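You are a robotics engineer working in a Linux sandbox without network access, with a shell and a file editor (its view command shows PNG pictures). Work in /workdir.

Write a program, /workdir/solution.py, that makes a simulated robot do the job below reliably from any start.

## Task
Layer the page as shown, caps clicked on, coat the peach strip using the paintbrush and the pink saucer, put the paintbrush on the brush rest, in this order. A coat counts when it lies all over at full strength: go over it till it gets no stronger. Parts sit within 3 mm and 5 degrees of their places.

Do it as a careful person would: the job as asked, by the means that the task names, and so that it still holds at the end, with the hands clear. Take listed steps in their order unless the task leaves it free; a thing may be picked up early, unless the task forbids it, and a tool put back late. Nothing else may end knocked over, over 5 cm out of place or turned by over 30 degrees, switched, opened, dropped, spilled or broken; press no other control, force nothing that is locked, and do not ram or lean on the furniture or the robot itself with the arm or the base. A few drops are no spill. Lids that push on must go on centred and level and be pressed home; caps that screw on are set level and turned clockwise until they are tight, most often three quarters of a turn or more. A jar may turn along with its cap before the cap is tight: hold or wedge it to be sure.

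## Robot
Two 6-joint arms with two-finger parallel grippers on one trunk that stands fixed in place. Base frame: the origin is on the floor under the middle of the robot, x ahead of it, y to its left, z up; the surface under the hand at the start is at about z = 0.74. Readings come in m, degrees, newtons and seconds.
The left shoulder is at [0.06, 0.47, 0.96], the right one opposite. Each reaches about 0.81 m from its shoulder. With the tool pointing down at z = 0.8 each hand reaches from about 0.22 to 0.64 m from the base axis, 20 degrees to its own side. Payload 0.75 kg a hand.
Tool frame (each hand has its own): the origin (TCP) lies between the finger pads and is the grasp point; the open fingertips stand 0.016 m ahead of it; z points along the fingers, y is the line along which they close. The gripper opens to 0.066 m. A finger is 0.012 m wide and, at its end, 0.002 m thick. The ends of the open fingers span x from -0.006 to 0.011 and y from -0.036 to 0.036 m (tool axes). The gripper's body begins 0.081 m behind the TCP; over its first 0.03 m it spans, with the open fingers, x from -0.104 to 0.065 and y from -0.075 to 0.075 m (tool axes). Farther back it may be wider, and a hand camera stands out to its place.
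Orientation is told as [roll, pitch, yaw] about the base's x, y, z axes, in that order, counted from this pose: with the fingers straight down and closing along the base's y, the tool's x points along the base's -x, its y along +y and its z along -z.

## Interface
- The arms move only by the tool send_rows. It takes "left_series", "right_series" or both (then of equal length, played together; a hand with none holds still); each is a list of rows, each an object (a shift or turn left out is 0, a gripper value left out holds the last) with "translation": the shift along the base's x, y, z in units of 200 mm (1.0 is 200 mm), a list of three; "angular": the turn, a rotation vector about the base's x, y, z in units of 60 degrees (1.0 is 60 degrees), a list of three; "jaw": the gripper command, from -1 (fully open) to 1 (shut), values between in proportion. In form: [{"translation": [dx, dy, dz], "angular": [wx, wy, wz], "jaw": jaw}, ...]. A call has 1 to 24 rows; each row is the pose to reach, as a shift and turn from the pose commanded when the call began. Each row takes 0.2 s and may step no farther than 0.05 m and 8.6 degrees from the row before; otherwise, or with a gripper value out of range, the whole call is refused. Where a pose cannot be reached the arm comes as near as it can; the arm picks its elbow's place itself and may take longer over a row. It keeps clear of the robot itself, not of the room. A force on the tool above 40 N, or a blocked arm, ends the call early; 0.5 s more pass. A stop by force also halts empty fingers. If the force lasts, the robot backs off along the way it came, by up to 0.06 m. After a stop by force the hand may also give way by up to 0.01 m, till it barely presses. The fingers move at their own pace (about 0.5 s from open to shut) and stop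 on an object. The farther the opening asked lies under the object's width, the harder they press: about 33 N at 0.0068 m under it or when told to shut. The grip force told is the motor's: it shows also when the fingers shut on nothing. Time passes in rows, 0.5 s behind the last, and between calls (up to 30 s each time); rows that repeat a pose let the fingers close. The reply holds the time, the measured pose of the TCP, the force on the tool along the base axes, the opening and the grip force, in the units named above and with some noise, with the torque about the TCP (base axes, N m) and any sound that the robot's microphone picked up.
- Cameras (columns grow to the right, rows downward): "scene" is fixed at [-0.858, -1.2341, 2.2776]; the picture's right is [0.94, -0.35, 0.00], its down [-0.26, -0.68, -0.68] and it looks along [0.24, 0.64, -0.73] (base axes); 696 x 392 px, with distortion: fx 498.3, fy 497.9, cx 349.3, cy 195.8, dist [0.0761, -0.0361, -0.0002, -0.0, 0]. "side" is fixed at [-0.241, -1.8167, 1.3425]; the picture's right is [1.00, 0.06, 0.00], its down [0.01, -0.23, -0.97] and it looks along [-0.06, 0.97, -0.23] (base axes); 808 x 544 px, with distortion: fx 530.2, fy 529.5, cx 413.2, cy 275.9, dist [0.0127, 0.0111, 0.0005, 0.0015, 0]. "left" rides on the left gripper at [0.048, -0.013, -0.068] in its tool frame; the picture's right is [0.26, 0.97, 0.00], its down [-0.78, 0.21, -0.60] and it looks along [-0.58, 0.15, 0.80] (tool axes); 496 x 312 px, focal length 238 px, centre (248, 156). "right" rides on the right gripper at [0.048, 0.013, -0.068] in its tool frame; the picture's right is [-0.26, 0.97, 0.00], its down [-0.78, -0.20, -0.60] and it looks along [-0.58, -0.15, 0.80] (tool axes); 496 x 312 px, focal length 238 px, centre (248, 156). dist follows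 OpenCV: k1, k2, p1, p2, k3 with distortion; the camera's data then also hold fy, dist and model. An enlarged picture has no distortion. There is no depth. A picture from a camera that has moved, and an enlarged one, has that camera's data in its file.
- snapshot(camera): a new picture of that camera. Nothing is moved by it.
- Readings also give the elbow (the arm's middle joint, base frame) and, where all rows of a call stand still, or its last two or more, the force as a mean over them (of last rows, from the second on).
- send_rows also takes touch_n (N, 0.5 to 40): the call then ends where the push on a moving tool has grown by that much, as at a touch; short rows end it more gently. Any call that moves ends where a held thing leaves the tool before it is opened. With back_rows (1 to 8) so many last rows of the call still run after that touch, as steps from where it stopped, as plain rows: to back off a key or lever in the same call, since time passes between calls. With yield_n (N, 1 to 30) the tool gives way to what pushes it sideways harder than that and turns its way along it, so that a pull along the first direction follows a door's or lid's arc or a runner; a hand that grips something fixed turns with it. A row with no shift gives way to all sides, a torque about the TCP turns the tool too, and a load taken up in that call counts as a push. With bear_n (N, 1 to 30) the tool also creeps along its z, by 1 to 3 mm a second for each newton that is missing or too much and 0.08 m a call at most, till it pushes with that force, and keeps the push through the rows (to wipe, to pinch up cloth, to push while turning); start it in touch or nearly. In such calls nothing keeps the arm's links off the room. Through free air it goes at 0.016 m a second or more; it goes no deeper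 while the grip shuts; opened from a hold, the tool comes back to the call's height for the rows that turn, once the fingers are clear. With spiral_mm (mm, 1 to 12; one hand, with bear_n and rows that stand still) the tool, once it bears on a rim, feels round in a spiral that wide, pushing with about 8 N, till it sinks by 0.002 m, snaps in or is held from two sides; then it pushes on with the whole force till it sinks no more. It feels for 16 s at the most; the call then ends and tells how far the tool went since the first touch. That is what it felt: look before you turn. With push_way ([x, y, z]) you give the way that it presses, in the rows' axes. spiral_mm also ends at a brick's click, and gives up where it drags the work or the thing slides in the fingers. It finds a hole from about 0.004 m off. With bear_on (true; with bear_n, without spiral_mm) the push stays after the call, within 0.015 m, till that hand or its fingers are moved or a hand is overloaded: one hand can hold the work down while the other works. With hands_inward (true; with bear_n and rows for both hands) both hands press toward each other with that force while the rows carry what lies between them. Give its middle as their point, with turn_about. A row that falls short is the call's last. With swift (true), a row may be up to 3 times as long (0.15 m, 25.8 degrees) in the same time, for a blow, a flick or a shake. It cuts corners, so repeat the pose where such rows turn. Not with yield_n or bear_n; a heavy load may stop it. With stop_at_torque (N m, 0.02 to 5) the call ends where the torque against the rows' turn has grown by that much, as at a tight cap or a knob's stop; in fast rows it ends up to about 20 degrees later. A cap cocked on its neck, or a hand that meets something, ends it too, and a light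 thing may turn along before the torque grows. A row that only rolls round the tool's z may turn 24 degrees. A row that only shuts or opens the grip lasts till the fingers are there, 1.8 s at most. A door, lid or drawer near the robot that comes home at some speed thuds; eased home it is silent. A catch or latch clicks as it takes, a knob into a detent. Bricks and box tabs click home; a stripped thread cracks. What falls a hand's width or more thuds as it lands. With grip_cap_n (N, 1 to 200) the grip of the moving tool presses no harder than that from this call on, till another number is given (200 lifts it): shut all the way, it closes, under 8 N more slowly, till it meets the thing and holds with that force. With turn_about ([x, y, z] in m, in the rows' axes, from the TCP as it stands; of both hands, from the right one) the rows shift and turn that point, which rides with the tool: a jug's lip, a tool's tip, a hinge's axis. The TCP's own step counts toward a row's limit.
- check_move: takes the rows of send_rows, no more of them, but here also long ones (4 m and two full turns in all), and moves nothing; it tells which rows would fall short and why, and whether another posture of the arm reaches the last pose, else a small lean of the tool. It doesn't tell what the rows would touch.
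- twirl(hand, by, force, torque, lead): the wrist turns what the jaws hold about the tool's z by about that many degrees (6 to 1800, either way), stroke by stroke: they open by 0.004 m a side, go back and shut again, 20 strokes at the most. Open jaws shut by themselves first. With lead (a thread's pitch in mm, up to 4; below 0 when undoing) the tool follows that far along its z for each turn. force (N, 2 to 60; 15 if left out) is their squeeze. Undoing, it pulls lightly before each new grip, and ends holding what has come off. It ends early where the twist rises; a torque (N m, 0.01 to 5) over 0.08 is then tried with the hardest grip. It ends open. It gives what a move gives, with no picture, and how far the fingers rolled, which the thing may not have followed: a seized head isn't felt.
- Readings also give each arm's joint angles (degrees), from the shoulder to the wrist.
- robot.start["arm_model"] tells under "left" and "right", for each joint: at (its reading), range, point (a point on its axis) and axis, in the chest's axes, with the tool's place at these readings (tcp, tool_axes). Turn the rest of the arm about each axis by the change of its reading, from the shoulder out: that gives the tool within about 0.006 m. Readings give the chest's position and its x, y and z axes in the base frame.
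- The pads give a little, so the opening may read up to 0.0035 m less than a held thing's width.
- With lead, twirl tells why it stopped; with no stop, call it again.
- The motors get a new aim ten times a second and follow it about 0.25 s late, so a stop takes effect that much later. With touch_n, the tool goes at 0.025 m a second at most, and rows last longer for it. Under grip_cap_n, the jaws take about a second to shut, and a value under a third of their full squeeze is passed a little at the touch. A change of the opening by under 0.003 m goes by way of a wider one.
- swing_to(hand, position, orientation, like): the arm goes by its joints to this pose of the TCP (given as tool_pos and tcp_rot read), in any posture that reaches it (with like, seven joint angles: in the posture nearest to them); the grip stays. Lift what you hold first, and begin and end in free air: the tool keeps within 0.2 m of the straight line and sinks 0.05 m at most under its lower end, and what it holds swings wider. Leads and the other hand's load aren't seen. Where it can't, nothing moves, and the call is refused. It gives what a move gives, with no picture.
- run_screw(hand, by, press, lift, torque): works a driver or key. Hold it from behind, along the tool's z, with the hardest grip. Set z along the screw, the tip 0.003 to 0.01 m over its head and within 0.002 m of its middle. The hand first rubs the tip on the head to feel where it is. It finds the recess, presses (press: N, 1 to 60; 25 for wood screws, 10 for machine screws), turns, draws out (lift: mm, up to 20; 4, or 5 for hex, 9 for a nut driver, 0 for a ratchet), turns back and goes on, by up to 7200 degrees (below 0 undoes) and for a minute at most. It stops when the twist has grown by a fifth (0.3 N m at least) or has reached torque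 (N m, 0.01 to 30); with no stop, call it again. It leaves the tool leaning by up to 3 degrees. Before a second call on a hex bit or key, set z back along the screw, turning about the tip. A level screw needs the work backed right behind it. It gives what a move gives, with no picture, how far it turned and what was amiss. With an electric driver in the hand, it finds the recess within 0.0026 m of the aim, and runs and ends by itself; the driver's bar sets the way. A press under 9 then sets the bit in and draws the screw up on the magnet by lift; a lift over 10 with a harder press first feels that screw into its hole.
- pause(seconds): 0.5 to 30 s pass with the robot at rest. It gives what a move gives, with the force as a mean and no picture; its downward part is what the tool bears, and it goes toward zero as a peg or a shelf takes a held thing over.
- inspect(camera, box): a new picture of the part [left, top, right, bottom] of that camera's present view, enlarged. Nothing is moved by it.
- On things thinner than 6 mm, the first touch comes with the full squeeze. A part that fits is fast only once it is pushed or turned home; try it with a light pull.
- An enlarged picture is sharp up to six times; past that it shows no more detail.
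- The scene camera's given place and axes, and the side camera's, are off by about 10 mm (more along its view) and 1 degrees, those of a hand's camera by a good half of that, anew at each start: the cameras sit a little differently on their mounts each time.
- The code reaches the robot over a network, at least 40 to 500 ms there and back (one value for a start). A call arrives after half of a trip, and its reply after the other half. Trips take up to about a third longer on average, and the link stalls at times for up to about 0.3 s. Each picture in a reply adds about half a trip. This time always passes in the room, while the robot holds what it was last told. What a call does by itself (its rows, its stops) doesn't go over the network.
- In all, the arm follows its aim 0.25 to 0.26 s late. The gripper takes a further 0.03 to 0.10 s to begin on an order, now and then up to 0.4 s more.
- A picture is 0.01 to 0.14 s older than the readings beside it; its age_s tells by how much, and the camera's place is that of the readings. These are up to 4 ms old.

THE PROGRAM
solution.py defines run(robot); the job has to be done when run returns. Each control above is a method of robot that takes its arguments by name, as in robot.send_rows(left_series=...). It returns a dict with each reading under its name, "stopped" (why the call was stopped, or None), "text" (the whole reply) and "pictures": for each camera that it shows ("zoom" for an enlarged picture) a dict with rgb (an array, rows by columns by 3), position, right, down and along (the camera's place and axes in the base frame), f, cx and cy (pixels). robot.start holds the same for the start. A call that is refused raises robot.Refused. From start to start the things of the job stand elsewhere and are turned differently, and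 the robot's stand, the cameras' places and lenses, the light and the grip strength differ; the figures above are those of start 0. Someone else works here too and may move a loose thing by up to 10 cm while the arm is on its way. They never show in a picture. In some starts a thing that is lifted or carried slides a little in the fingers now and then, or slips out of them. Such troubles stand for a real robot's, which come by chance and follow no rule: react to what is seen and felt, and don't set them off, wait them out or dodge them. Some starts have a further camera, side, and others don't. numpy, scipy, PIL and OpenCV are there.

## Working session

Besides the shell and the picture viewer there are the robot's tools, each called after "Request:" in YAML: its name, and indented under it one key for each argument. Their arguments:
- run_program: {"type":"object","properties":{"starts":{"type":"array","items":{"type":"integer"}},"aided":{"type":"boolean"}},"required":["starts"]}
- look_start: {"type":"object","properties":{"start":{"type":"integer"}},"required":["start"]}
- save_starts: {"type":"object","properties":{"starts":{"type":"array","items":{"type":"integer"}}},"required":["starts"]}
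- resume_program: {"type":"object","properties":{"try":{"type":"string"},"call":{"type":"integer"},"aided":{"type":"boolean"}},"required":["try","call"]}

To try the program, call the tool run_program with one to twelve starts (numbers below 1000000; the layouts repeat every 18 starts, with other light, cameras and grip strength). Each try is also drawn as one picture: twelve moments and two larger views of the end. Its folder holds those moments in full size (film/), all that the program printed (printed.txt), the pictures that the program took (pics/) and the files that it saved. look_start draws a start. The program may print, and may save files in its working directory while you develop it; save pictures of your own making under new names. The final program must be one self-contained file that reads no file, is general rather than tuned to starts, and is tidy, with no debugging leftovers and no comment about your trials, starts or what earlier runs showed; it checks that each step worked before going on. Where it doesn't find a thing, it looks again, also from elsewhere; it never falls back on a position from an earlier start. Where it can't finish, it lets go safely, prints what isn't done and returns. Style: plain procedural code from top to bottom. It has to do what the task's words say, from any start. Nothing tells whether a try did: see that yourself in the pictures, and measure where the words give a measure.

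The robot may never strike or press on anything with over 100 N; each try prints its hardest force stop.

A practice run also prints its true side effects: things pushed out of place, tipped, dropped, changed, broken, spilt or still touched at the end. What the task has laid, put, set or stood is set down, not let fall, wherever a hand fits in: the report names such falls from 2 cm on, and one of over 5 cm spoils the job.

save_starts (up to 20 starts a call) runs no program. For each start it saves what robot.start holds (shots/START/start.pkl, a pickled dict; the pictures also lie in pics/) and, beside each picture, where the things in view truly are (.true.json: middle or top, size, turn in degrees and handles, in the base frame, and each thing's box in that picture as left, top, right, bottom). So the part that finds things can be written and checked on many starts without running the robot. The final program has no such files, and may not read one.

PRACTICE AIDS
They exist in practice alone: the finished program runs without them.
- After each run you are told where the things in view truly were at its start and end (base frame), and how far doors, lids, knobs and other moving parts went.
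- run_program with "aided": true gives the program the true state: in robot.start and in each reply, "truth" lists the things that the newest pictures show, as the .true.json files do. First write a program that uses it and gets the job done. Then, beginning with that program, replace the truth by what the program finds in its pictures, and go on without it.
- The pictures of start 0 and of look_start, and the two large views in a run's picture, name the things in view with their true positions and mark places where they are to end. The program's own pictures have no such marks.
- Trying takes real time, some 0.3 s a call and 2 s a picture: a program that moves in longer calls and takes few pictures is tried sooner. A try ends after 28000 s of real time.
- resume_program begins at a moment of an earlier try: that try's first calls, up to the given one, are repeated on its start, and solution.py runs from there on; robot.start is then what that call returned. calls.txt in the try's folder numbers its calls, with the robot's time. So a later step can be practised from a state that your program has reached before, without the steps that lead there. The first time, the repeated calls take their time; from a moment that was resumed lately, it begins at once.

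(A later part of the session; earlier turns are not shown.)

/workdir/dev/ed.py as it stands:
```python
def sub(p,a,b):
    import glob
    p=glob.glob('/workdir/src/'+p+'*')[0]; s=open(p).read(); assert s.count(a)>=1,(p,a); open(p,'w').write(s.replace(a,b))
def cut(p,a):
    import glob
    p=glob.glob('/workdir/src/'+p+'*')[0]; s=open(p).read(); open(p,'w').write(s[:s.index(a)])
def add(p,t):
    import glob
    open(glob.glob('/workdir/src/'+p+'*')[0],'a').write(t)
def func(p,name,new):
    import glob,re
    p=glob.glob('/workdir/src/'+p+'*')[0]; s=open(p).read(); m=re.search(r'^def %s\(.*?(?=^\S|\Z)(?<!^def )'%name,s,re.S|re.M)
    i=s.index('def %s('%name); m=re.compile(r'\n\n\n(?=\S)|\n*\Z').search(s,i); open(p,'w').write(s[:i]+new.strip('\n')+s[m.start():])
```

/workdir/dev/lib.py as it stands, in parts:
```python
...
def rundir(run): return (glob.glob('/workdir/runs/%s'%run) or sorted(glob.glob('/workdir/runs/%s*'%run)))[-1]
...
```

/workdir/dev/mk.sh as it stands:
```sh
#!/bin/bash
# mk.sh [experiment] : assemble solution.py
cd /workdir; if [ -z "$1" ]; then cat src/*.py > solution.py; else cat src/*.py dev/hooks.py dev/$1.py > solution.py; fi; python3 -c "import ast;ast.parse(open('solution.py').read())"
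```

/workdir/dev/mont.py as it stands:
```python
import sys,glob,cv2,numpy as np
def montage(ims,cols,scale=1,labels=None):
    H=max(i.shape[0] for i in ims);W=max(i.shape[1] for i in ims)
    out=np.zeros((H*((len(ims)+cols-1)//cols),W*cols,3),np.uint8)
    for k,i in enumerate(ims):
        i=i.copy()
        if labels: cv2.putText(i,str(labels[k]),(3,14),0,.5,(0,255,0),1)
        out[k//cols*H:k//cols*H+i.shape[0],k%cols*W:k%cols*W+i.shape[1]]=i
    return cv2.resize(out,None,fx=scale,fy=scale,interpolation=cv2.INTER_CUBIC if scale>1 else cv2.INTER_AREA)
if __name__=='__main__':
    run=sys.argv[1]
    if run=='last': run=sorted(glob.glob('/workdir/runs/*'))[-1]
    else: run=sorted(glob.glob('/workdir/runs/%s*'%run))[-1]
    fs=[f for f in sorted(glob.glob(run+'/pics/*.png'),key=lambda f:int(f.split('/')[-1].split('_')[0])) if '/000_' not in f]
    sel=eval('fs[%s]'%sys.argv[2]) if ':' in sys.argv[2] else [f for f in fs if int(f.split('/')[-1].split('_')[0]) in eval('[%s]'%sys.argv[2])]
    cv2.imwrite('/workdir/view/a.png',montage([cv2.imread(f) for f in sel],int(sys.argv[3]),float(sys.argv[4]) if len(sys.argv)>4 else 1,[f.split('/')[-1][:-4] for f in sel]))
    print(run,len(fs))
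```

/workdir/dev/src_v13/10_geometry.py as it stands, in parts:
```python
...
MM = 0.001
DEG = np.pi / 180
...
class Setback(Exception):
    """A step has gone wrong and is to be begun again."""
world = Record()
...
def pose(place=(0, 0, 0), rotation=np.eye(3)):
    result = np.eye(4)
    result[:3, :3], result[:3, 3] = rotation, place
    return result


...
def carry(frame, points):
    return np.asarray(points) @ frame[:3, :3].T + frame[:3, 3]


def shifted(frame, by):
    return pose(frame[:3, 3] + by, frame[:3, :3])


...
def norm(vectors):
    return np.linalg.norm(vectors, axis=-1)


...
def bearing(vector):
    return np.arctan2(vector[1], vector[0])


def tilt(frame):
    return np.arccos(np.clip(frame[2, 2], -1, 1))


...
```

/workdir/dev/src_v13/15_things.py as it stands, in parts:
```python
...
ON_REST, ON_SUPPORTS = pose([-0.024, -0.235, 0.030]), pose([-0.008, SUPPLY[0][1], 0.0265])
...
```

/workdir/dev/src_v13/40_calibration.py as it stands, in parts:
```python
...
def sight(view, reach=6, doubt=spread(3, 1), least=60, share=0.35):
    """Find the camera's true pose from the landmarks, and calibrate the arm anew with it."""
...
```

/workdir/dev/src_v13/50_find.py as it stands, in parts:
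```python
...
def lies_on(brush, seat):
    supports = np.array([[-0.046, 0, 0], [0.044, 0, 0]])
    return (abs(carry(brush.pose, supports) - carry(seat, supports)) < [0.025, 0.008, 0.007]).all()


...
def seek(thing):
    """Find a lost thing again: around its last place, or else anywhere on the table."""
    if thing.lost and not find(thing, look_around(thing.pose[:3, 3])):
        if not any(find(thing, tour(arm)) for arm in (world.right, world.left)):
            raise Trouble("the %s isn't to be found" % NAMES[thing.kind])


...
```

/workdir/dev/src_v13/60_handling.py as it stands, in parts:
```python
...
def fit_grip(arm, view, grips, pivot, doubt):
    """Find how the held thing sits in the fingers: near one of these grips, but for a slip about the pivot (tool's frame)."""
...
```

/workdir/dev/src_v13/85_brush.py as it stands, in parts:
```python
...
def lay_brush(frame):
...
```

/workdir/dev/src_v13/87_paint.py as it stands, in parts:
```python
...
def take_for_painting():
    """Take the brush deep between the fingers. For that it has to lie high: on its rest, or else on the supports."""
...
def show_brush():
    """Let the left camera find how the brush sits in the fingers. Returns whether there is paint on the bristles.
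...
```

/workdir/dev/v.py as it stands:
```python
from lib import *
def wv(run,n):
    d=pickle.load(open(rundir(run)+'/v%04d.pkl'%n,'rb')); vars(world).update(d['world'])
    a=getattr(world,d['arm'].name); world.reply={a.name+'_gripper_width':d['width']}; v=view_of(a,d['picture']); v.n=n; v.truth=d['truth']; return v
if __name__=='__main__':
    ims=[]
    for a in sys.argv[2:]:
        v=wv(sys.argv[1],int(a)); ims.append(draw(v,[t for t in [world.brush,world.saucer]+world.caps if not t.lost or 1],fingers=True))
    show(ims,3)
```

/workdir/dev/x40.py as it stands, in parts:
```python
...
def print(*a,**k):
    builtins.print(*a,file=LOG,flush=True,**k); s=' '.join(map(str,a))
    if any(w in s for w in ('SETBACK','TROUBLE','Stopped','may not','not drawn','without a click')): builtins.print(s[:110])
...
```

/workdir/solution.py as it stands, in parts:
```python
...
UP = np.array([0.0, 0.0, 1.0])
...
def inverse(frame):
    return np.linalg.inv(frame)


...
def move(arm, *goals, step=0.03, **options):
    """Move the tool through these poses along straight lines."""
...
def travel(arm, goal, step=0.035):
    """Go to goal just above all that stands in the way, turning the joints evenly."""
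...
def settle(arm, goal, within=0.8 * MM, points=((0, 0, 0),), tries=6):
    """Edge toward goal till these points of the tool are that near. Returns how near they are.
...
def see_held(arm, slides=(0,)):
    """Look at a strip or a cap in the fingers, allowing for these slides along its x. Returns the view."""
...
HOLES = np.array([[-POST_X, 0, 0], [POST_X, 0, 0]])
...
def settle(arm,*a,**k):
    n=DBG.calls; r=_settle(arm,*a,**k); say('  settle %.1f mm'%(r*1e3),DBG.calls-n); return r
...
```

```bash
cd /workdir/dev; python - <<'E'
from ed import *
func('87','rest_brush','''
def rest_brush():
    """Lay the brush on its rest. If it rolls off the middle, lay it once or twice more, allowing for that."""
    brush, aim = world.brush, ON_REST
    for _ in range(3):
        if not world.right.held:
            seek(brush)
            off = (brush.pose - ON_REST)[:3, 3] * [1, 1, 0]
            if lies_on(brush, ON_REST) and norm(off) < 2.8 * MM:
                return
            aim = shifted(ON_REST, -np.clip(off / 2, -1.5 * MM, 1.5 * MM) * lies_on(brush, ON_REST))
            take_for_painting()
            show_brush()
        lay_brush(aim)
    if not lies_on(brush, ON_REST):
        raise Setback("the paintbrush doesn't lie on its rest")
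''')
E
for s in 148 152; do echo == $s; grep -B17 -m1 "doesn't go on" ../runs/101_start$s/log.txt | cut -c1-150; done; echo; grep -B16 -m1 "doesn't go on" ../runs/098_start202/log.txt | cut -c1-150; for s in 149 154; do echo == $s; grep -B14 -m1 "doesn't go over" ../runs/101_start$s/log.txt | cut -c1-150; done
```

```text
== 148
  [166] sight right True [-2.3 -0.  -0.1  0.   0.8  0.3] left [-2.2  0.  -0.  -0.   0.8  0.3]
[167] check [-97 -96  15] -> [(array([-97, -96,  16]), 1, -4)]
[170] check [-133 -329   15] -> [(array([-133, -329,   16]), 1, 7)]
  [172] sight right True [ 0.2 -0.5 -1.9 -0.2  0.1  0. ] left [ 0.1 -0.5 -1.8 -0.1  0.1 -0. ]
[173] check [-185  -20    6] -> [(array([-186,  -19,    6]), 1, 10)]
  [175] sight right True [ 1.3 -0.6 -1.1 -0.2 -0.6 -0.1] left [ 1.5 -0.7 -1.  -0.2 -0.5 -0.1]
[175] check [99  7 27] -> []
  [177] sight right True [ 1.2 -0.7 -1.2 -0.1 -0.5  0.2] left [ 1.  -0.9 -1.2 -0.1 -0.4  0.2]
[177] check [  12 -176   31] -> []
[177] TAKE right cap [-133 -329   16] tilt 1 yaw -30 pitch 39 w 0.03 score 1.52
[180]   loc see_before_g cap [-0.8 -0.1 -0.1  0.  -0.   0. ] 59 0.86 True
[181]   settle 1.4 mm 0
[185]   settle 3.0 mm 3
[186]   held 0.0126 [-1.6 -0.5 -0.4 -0.  -0.  -0. ]
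  [188] sight right True [-1.2 -2.4  2.3 -0.6  0.4 -0.2] left [-1.  -2.2  2.5 -0.5  0.4 -0.2]
[189]   grip cap [ 2.2 -1.   0.3 -0.6 -1.5  0.1]
[189]   loc aim_cap post [ 0.2  0.7  0.1  0.   0.  -0. ] 20 0.95 True
[189] SETBACK a cap doesn't go on its post
== 152
[163] check [ 171 -160    6] -> [(array([ 169, -159,    6]), 179, 15)]
  [166] sight right False [0. 0. 0. 0. 0. 0.] left [0. 0. 0. 0. 0. 0.]
[167] check [ -98 -210   15] -> [(array([ -98, -210,   16]), 1, -7)]
  [169] sight right False [0. 0. 0. 0. 0. 0.] left [0. 0. 0. 0. 0. 0.]
[170] check [ 173 -336    6] -> [(array([ 171, -335,    7]), 179, -142)]
  [172] sight right False [0. 0. 0. 0. 0. 0.] left [0. 0. 0. 0. 0. 0.]
[173] check [  59 -486    6] -> [(array([  60, -485,    7]), 1, 3)]
  [175] sight right False [0. 0. 0. 0. 0. 0.] left [0. 0. 0. 0. 0. 0.]
[176] check [   2 -477    6] -> [(array([   2, -477,    7]), 1, 2)]
[176] TAKE left cap [ 10 -97  16] tilt 0 yaw -67 pitch 26 w 0.03 score 2.83
  [180] sight left True [-0.2 -0.9  1.3 -0.2  0.3  0.3] left [-0.1 -1.   1.2 -0.2  0.2  0.2]
[181]   loc see_before_g cap [-0.6  0.5  0.   0.   0.   0. ] 57 0.83 True
[183]   settle 0.8 mm 1
[185]   settle 1.0 mm 1
[186]   held 0.0125 [ 1.6 -0.4  2.1  0.   0.  -0. ]
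[189]   grip cap [ 1.1 -1.9  0.   0.1 -0.2  0. ]
[189]   loc aim_cap post [ 0.5 -0.4  0.2  0.  -0.  -0. ] 17 0.89 True
[189] SETBACK a cap doesn't go on its post

  [218] sight right False [0. 0. 0. 0. 0. 0.] left [0. 0. 0. 0. 0. 0.]
[219] check [  68 -214   15] -> [(array([  68, -214,   15]), 1, -74)]
[222] check [-186  -20    6] -> [(array([-186,  -20,    6]), 1, 164)]
  [224] sight right True [ 4.  -0.1 -0.1 -0.3 -1.3 -0.3] left [ 3.7 -0.5 -0.3 -0.3 -1.3 -0.3]
[224] check [97  5 27] -> []
[226] check [  51 -179   31] -> []
  [228] sight right True [ 1.1 -1.6 -2.2 -0.1 -0.5  0.2] left [ 1.1 -1.6 -2.2 -0.1 -0.5  0.2]
[228] check [  12 -175   31] -> []
[228] TAKE right cap [-133 -329   16] tilt 1 yaw -30 pitch 39 w 0.03 score 1.54
  [230] sight right True [-1.   1.4 -1.3  0.3  0.  -0.1] left [-0.4  1.1 -0.6  0.2  0.1  0. ]
[231]   loc see_before_g cap [-1.3  0.9 -0.1  0.  -0.  -0. ] 44 0.65 True
[233]   settle 0.8 mm 1
[235]   settle 0.8 mm 1
[236]   held 0.0124 [ 1.4  0.1 -1.6 -0.   0.   0. ]
[239]   grip cap [ 2.  -1.4 -1.3 -2.4 -4.7 -0.3]
[239]   loc aim_cap post [ 0.4  0.3  0.2  0.  -0.   0. ] 21 1.00 True
[239] SETBACK a cap doesn't go on its post
== 149
[85]   settle 0.3 mm 2
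[86]   held 0.0555 [ 3.2 -0.1  0.9  0.  -0.3 -0. ]
  [88] sight left False [0. 0. 0. 0. 0. 0.] left [0. 0. 0. 0. 0. 0.]
[88]   grip blue [-1.4 -0.2  1.8 -0.3  0.6 -1.1]
[91]   settle 0.8 mm 3
  [95] sight left True [ 1.4  1.1  0.7  0.3 -0.7 -0. ] left [ 1.4  1.   0.8  0.2 -0.6 -0. ]
[95]   grip blue [-1.2  0.1  2.1 -1.   0.6  0.2]
[98]   settle 0.4 mm 3
  [102] sight left True [ 1.4  1.1  0.9  0.2 -0.6 -0. ] left [ 1.4  1.   0.9  0.2 -0.6  0. ]
[102]   grip blue [-1.3 -0.1  1.  -0.6  0.9 -0.2]
[107]   settle 0.6 mm 5
  [111] sight left True [ 1.5  1.   0.9  0.2 -0.6  0. ] left [ 1.4  0.9  0.9  0.2 -0.6  0. ]
[111]   grip blue [-1.2  0.2  3.5 -0.9  1.1  0.4]
[112]   settle 0.7 mm 1
[114] SETBACK the blue strip doesn't go over its posts
== 154
[70]   settle 0.9 mm 3
[71]   held 0.0554 [ 3.1  0.   2.4  0.1 -0.4  0.1]
  [73] sight left True [ 1.3  0.5  0.6  0.1 -0.5 -0. ] left [ 1.4  0.5  0.6  0.1 -0.4 -0. ]
[73]   grip blue [ 0.2  0.2  0.5  0.4  0.3 -1. ]
[76]   settle 0.8 mm 3
  [80] sight left True [ 1.7  1.   0.9  0.2 -0.6  0. ] left [ 1.7  0.9  0.9  0.2 -0.6  0. ]
[80]   grip blue [-1.4 -0.1  3.2 -0.6  0.6 -0. ]
[84]   settle 0.8 mm 4
  [88] sight left True [ 1.4  1.   0.8  0.3 -0.6 -0. ] left [ 1.3  0.9  0.8  0.2 -0.5  0. ]
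[88]   grip blue [ 0.4 -0.2 -0.6 -0.9  0.2 -0.1]
[94]   settle 2.1 mm 6
  [98] sight left True [ 1.5  1.   0.7  0.2 -0.5 -0. ] left [ 1.5  0.9  0.7  0.2 -0.5 -0. ]
[98]   grip blue [-0.3  0.1  0.2 -0.2  0.3 -0.6]
[100]   settle 0.8 mm 2
[102] SETBACK the blue strip doesn't go over its posts
```

```bash
cd /workdir/dev; sed -n '/^def thread/,/^def lay_layer/p' ../src/70_strips.py | head -90; grep -n "^def " ../src/70_strips.py; grep -c "doesn't go over" ../runs/09[456]_*/log.txt | grep -v ":0"; sed -n 84,116p ../runs/101_start149/calls.txt; grep -A14 -m1 "doesn't go over" ../runs/101_start149/log.txt | cut -c1-150;  grep -B19 -m1 "doesn't go over" ../runs/101_start149/log.txt | head -5| cut -c1-150
```

```text
9:def lies_at(strip, frame):
15:def on_journal(strip):
19:def plan_strip(strip, source, seat):
32:def move_strip(plan):
58:def stops_for(strip):
66:def plan_righting(strip):
78:def draw_out(strip):
93:def free_strip(strip):
104:def lay_layer(level):
../runs/095_start133/log.txt:8
84 178.8 s send_rows
85 180.0 s send_rows
86 182.0 s send_rows
87 184.8 s send_rows
88 185.3 s snapshot
89 187.2 s send_rows
90 188.4 s send_rows
91 189.6 s send_rows
92 191.7 s send_rows
93 193.6 s send_rows
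94 196.0 s send_rows
95 196.5 s snapshot
96 198.7 s send_rows
97 199.8 s send_rows
98 201.0 s send_rows
99 203.1 s send_rows
100 205.0 s send_rows
101 207.3 s send_rows
102 207.8 s snapshot
103 209.8 s send_rows
104 211.1 s send_rows
105 212.3 s send_rows
106 213.4 s send_rows
107 214.7 s send_rows
108 217.3 s send_rows
109 219.3 s send_rows
110 221.7 s send_rows
111 222.1 s snapshot
112 224.2 s send_rows
113 226.3 s send_rows
114 228.2 s send_rows
115 231.3 s send_rows
116 233.4 s send_rows
[114] SETBACK the blue strip doesn't go over its posts
[115]   settle 1.5 mm 0
  [116] let go [ -36.9 -151.4   37.7] F [0.0, -1.2, 0.9] None w 0.0545 8.1
  [122] sight right True [ 2.  -1.1  0.  -0.2 -0.3 -0. ] left [ 1.9 -1.  -0.  -0.2 -0.3 -0. ]
  [124] sight right True [ 2.5  0.3 -0.4 -0.1 -0.3 -0.1] left [ 2.4  0.3 -0.3 -0.  -0.3 -0.1]
[127] FIND blue True [  -2 -152   21] -1 0
[127] TAKE left blue [  -2 -152   21] tilt 0 yaw 0 pitch 40 w 0.066 score 5.21
[131]   loc see_before_g blue [-1.2 -0.   0.3  0.  -0.3 -0.1] 93 0.94 True
[132]   settle 0.4 mm 0
[133]   settle 0.3 mm 0
[134]   held 0.0555 [-0.4  0.  -2.   0.  -0.3  0.1]
  [136] sight left True [ 1.5  1.   1.2  0.2 -0.6  0. ] left [ 1.4  0.9  1.1  0.2 -0.6  0. ]
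[136]   grip blue [-1.3  0.5  1.5  0.4  0.8 -0.3]
[139]   settle 0.3 mm 3
  [143] sight left True [ 2.5  0.7  0.9  0.1 -0.6 -0. ] left [ 2.4  0.7  0.9  0.1 -0.5 -0. ]
  [76] let go [-28.7  38.6  40.3] F [-2.6, 1.7, 1.0] None w 0.0555 9.1
[79]   loc move_strip blue [ 1.7 -0.8 -0.7 -0.6 -0.  -0.1] 113 0.93 True
[79] TAKE left blue [   0 -150   21] tilt 0 yaw 0 pitch 39 w 0.066 score 5.18
[81]   loc see_before_g blue [-0.9 -0.1  0.1 -0.  -0.3  0. ] 92 0.97 True
[82]   settle 1.6 mm 0
```

```bash
cd /workdir/dev; sed -n 1,57p ../src/70_strips.py; cat > t57.py <<'E'
from v import *
for r,ns in(('101_start149',(88,95,102,111,136,143)),('101_start154',(73,80,88,98))):
  for n in ns:
    v=wv(r,n); e0=v.eye.copy(); sight(v); arm=v.arm; s=arm.held
    fit_grip(arm,v,[arm.grip],pose(),np.array([3*MM,.6*MM,3*MM,DEG,4*DEG,DEG]))
    T=[t for t in v.truth if t['name']=='blue strip']; J=[t for t in v.truth if 'journal' in t['name']]
    t=max(T,key=lambda t:t['centre'][2]); c=carry(s.pose,[0,0,.002])
    print(r,n,'est',(c*1e3).round(1),'yaw %.1f tilt %.1f'%(bearing(s.pose[:,0])/DEG,tilt(s.pose)/DEG),'true',((np.array(t['centre'])-[.49,.1,.74])*1e3).round(),t['yaw'],t.get('tilt'),J and J[0]['centre'])
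E
python t57.py; awk -F'[][]' '$2>=136 && $2<=152' ../runs/101_start149/log.txt | cut -c1-150
```

```text
# ---------------------------------------------------------------- the strips

HOLES = np.array([[-POST_X, 0, 0], [POST_X, 0, 0]])
DRAWN_OUT = -0.054


def lies_at(strip, frame):
    """Whether the strip has both holes where they are at that pose; on posts they can't be off by just a little."""
    gaps = abs(carry(strip.pose, HOLES) - carry(frame, HOLES))
    return (gaps < [0.006, 0.004, 0.004]).all() and tilt(strip.pose) < 15 * DEG


def on_journal(strip):
    return abs(strip.pose[1, 3]) < 0.11


def plan_strip(strip, source, seat):
    """The best way to take the strip from the source pose to the seat, or None."""
    width = min(WIDEST, STRIP_WIDTH[strip.kind] + 0.014)
    heights, points, plans = relief(strip), hand_points(width), []
    for arm, x, pitch, deep in product((world.left, world.right), (-0.073, -0.03, 0.0, 0.04), range(0, 51, 10), (1, 0)):
        lowest = -(1.2 + 4.8 * np.sin(pitch * DEG)) * MM if deep else 0.7 * MM
        grip, drop = grasp([x, 0, LAYER / 2], 0, pitch * DEG, lowest), 1.2 * MM - min(lowest, -0.8 * MM)
        score = ease(arm, source @ grip, points, heights) + ease(arm, shifted(seat @ grip, drop * UP), points, heights)
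        score += 2 * deep - abs(pitch - 10) / (40 if deep else 15) - 16 * x - norm(source[:2, 3] - seat[:2, 3])
        plans.append(Record(score=score, arm=arm, thing=strip, tool=source @ grip, grip=grip, width=width, seat=seat, drop=drop))
    return best(plans)


def move_strip(plan):
    """Take a strip and lower it to its seat, its holes over the posts."""
    arm, strip, seat = plan.arm, plan.thing, plan.seat
    take(plan)
    tops = [post.pose[2, 3] + POST_FREE for post in world.posts if abs(post.pose[1, 3] - seat[1, 3]) < 0.01]
    for attempt in range(4):
        travel(arm, shifted(seat @ arm.grip, (0.05 - seat[2, 3]) * UP))
        see_held(arm, (0, -7 * MM, 7 * MM) if attempt else (0,))
        holes = carry(inverse(arm.grip), HOLES)
        settle(arm, shifted(seat @ arm.grip, (max(tops, default=0.03) + 0.003 - seat[2, 3]) * UP), points=holes)
        move(arm, shifted(seat @ arm.grip, plan.drop * UP), step=0.004)
        if carry(where(arm), holes)[:, 2].max() < seat[2, 3] + plan.drop + 0.004:
            break
        move(arm, shifted(where(arm), 0.02 * UP), step=0.01)
    else:
        raise Setback("the %s doesn't go over its posts" % NAMES[strip.kind])
    let_go(arm, min(WIDEST, STRIP_WIDTH[strip.kind] + 0.010))
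    strip.lost, view = True, look(arm)
    sight(view)
    fit = locate([view], strip, seat, spread(3, 1.5), 9)
    strip.pose = fit.pose
    if not (fit.seen and lies_at(strip, seat)):
        raise Setback("the %s doesn't lie in its place" % NAMES[strip.kind])
    strip.lost = False


  [136] sight left True [ 1.5  1.   1.2  0.2 -0.6  0. ] left [ 1.4  0.9  1.1  0.2 -0.6  0. ]
[136]   grip blue [-1.3  0.5  1.5  0.4  0.8 -0.3]
[139]   settle 0.3 mm 3
  [143] sight left True [ 2.5  0.7  0.9  0.1 -0.6 -0. ] left [ 2.4  0.7  0.9  0.1 -0.5 -0. ]
[143]   grip blue [-0.3 -0.3  2.2 -0.7  1.1  0.1]
[145]   settle 0.8 mm 2
  [146] let go [-34.5 -42.   39. ] F [-5.4, 5.3, 6.0] None w 0.0555 9.3
  [149] sight left True [ 0.8  0.4  1.9  0.1 -0.1 -0. ] left [ 0.5  0.5  1.6  0.1 -0.1 -0. ]
[149]   loc move_strip blue [ 1.4 -1.1 -0.2 -0.4 -0.1 -0. ] 89 0.96 True
[149] STEP lay_layer [1] t=312
[149] TAKE left black [  0 305  21] tilt 0 yaw 0 pitch 0 w 0.049999999999999996 score 6.65
[151]   loc see_before_g black [ 0.3  0.5 -1.1 -0.2 -0.3 -0.1] 120 0.86 True
[152]   settle 0.9 mm 0Traceback (most recent call last):
  File "/workdir/dev/t57.py", line 5, in <module>
    fit_grip(arm,v,[arm.grip],pose(),np.array([3*MM,.6*MM,3*MM,DEG,4*DEG,DEG]))
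    ~~~~~~~~^^^^^^^^^^^^^^^^^^^^^^^^^^^^^^^^^^^^^^^^^^^^^^^^^^^^^^^^^^^^^^^^^^^
  File "<string>", line 1248, in fit_grip
  File "<string>", line 342, in where
  File "<string>", line 329, in told_joints
  File "<string>", line 324, in told_pose
KeyError: 'left_tcp_rot'
```

```bash
cd /workdir/dev; cat > t57.py <<'E'
from v import *
import lib
for r,ns in(('101_start149',(88,95,102,111,136,143)),('101_start154',(73,80,88,98))):
  for n in ns:
    v=wv(r,n); e0=v.eye.copy(); sight(v); arm=v.arm; s=arm.held; lib.where=lambda a:v.tool
    fit_grip(arm,v,[arm.grip],pose(),np.array([3*MM,.6*MM,3*MM,DEG,4*DEG,DEG]))
    T=[t for t in v.truth if t['name']=='blue strip']; J=[t for t in v.truth if 'journal' in t['name']]
    t=max(T,key=lambda t:t['centre'][2]); c=carry(s.pose,[0,0,.002])
    print(r,n,'est',(c*1e3).round(1),'yaw %.1f tilt %.1f'%(bearing(s.pose[:,0])/DEG,tilt(s.pose)/DEG),'true',((np.array(t['centre'])-[.49,.1,.74])*1e3).round(),t['yaw'],t.get('tilt'),J and J[0]['centre'],'q',(v.q/DEG).round())
E
python t57.py
```

```text
101_start149 88 est [ -1.6 -37.3  45.9] yaw -0.9 tilt 1.1 true [  1. -37.  45.] -91.0 1 [0.49, 0.1, 0.765] q [ 56.  44.  84. -50.  42.  97.]
101_start149 95 est [ -0.6 -42.   57.8] yaw 0.1 tilt 1.9 true [  2. -42.  57.] -90.0 2 [0.49, 0.1, 0.765] q [ 56.  44.  83. -51.  43.  99.]
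101_start149 102 est [ -1.2 -39.   52.6] yaw -0.1 tilt 1.3 true [  2. -39.  51.] -90.0 0 [0.491, 0.099, 0.765] q [ 56.  45.  83. -52.  44.  98.]
101_start149 111 est [ -1.6 -41.1  55.2] yaw 0.4 tilt 1.7 true [  3. -41.  53.] -89.0 1 [0.491, 0.099, 0.765] q [ 57.  45.  82. -53.  45. 100.]
101_start149 136 est [ -1.1 -37.   49.8] yaw -0.1 tilt 1.2 true [  2. -37.  48.] -90.0 1 [0.491, 0.099, 0.765] q [ 56.  43.  85. -50.  42.  97.]
101_start149 143 est [ -1.1 -40.4  54.7] yaw 0.4 tilt 1.3 true [  2. -40.  53.] -89.0 1 [0.491, 0.099, 0.765] q [ 56.  43.  85. -52.  42.  99.]
101_start154 73 est [  0.5 -40.4  50.9] yaw -1.1 tilt 0.4 true [  1. -40.  50.] -91.0 1 [0.49, 0.1, 0.765] q [ 55.  43.  85. -50.  41.  94.]
101_start154 80 est [ -2.3 -40.3  53.3] yaw -0.3 tilt 1.4 true [ -1. -40.  53.] -90.0 3 [0.49, 0.1, 0.765] q [ 56.  43.  85. -50.  42.  95.]
101_start154 88 est [  1.1 -42.9  52.9] yaw -0.1 tilt 1.5 true [  2. -43.  52.] -90.0 2 [0.491, 0.099, 0.765] q [ 56.  44.  83. -51.  43.  96.]
101_start154 98 est [ -0.4 -42.3  52.8] yaw -0.8 tilt 1.0 true [  1. -43.  52.] -91.0 1 [0.491, 0.099, 0.765] q [ 56.  45.  83. -51.  43.  95.]
```

```bash
cd /workdir/dev; python - <<'E'
from ed import *
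sub('70','''    """Take a strip and lower it to its seat, its holes over the posts."""''','''    """Take a strip and lower it to its seat, its holes over the posts. If they miss, it is tried a little nearer and farther."""''')
sub('70','''    for attempt in range(4):
        travel(arm, shifted(seat @ arm.grip, (0.05 - seat[2, 3]) * UP))
        see_held(arm, (0, -7 * MM, 7 * MM) if attempt else (0,))
        holes = carry(inverse(arm.grip), HOLES)
        settle(arm, shifted(seat @ arm.grip, (max(tops, default=0.03) + 0.003 - seat[2, 3]) * UP), points=holes)
        move(arm, shifted(seat @ arm.grip, plan.drop * UP), step=0.004)
''','''    for attempt, along in enumerate((0, -1.5 * MM, 1.5 * MM, 0)):
        travel(arm, shifted(seat @ arm.grip, (0.05 - seat[2, 3]) * UP))
        see_held(arm, (0, -7 * MM, 7 * MM) if attempt else (0,))
        holes, goal = carry(inverse(arm.grip), HOLES), shifted(seat @ arm.grip, [along, 0, 0])
        settle(arm, shifted(goal, (max(tops, default=0.03) + 0.003 - seat[2, 3]) * UP), points=holes)
        move(arm, shifted(goal, plan.drop * UP), step=0.004)
''')
E
cat > t58.py <<'E'
from v import *
import lib
r='101_start154'
vars(world).update(pickle.load(open(rundir(r)+'/ckpt589.pkl','rb')))
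lib.take_for_painting=lambda:None; lib.show_brush=lambda:None; lib.lay_brush=lambda f:print('lay',f[:3,3]*1e3)
rest_brush()
E
python t58.py; ./mk.sh; rm -rf src_v14; cp -r ../src src_v14; cd ..; awk 'length>150' solution.py | wc -l
```

```text
lay [ -24.524 -233.5     30.   ]
lay [ -24.524 -233.5     30.   ]
lay [ -24.524 -233.5     30.   ]
1
```

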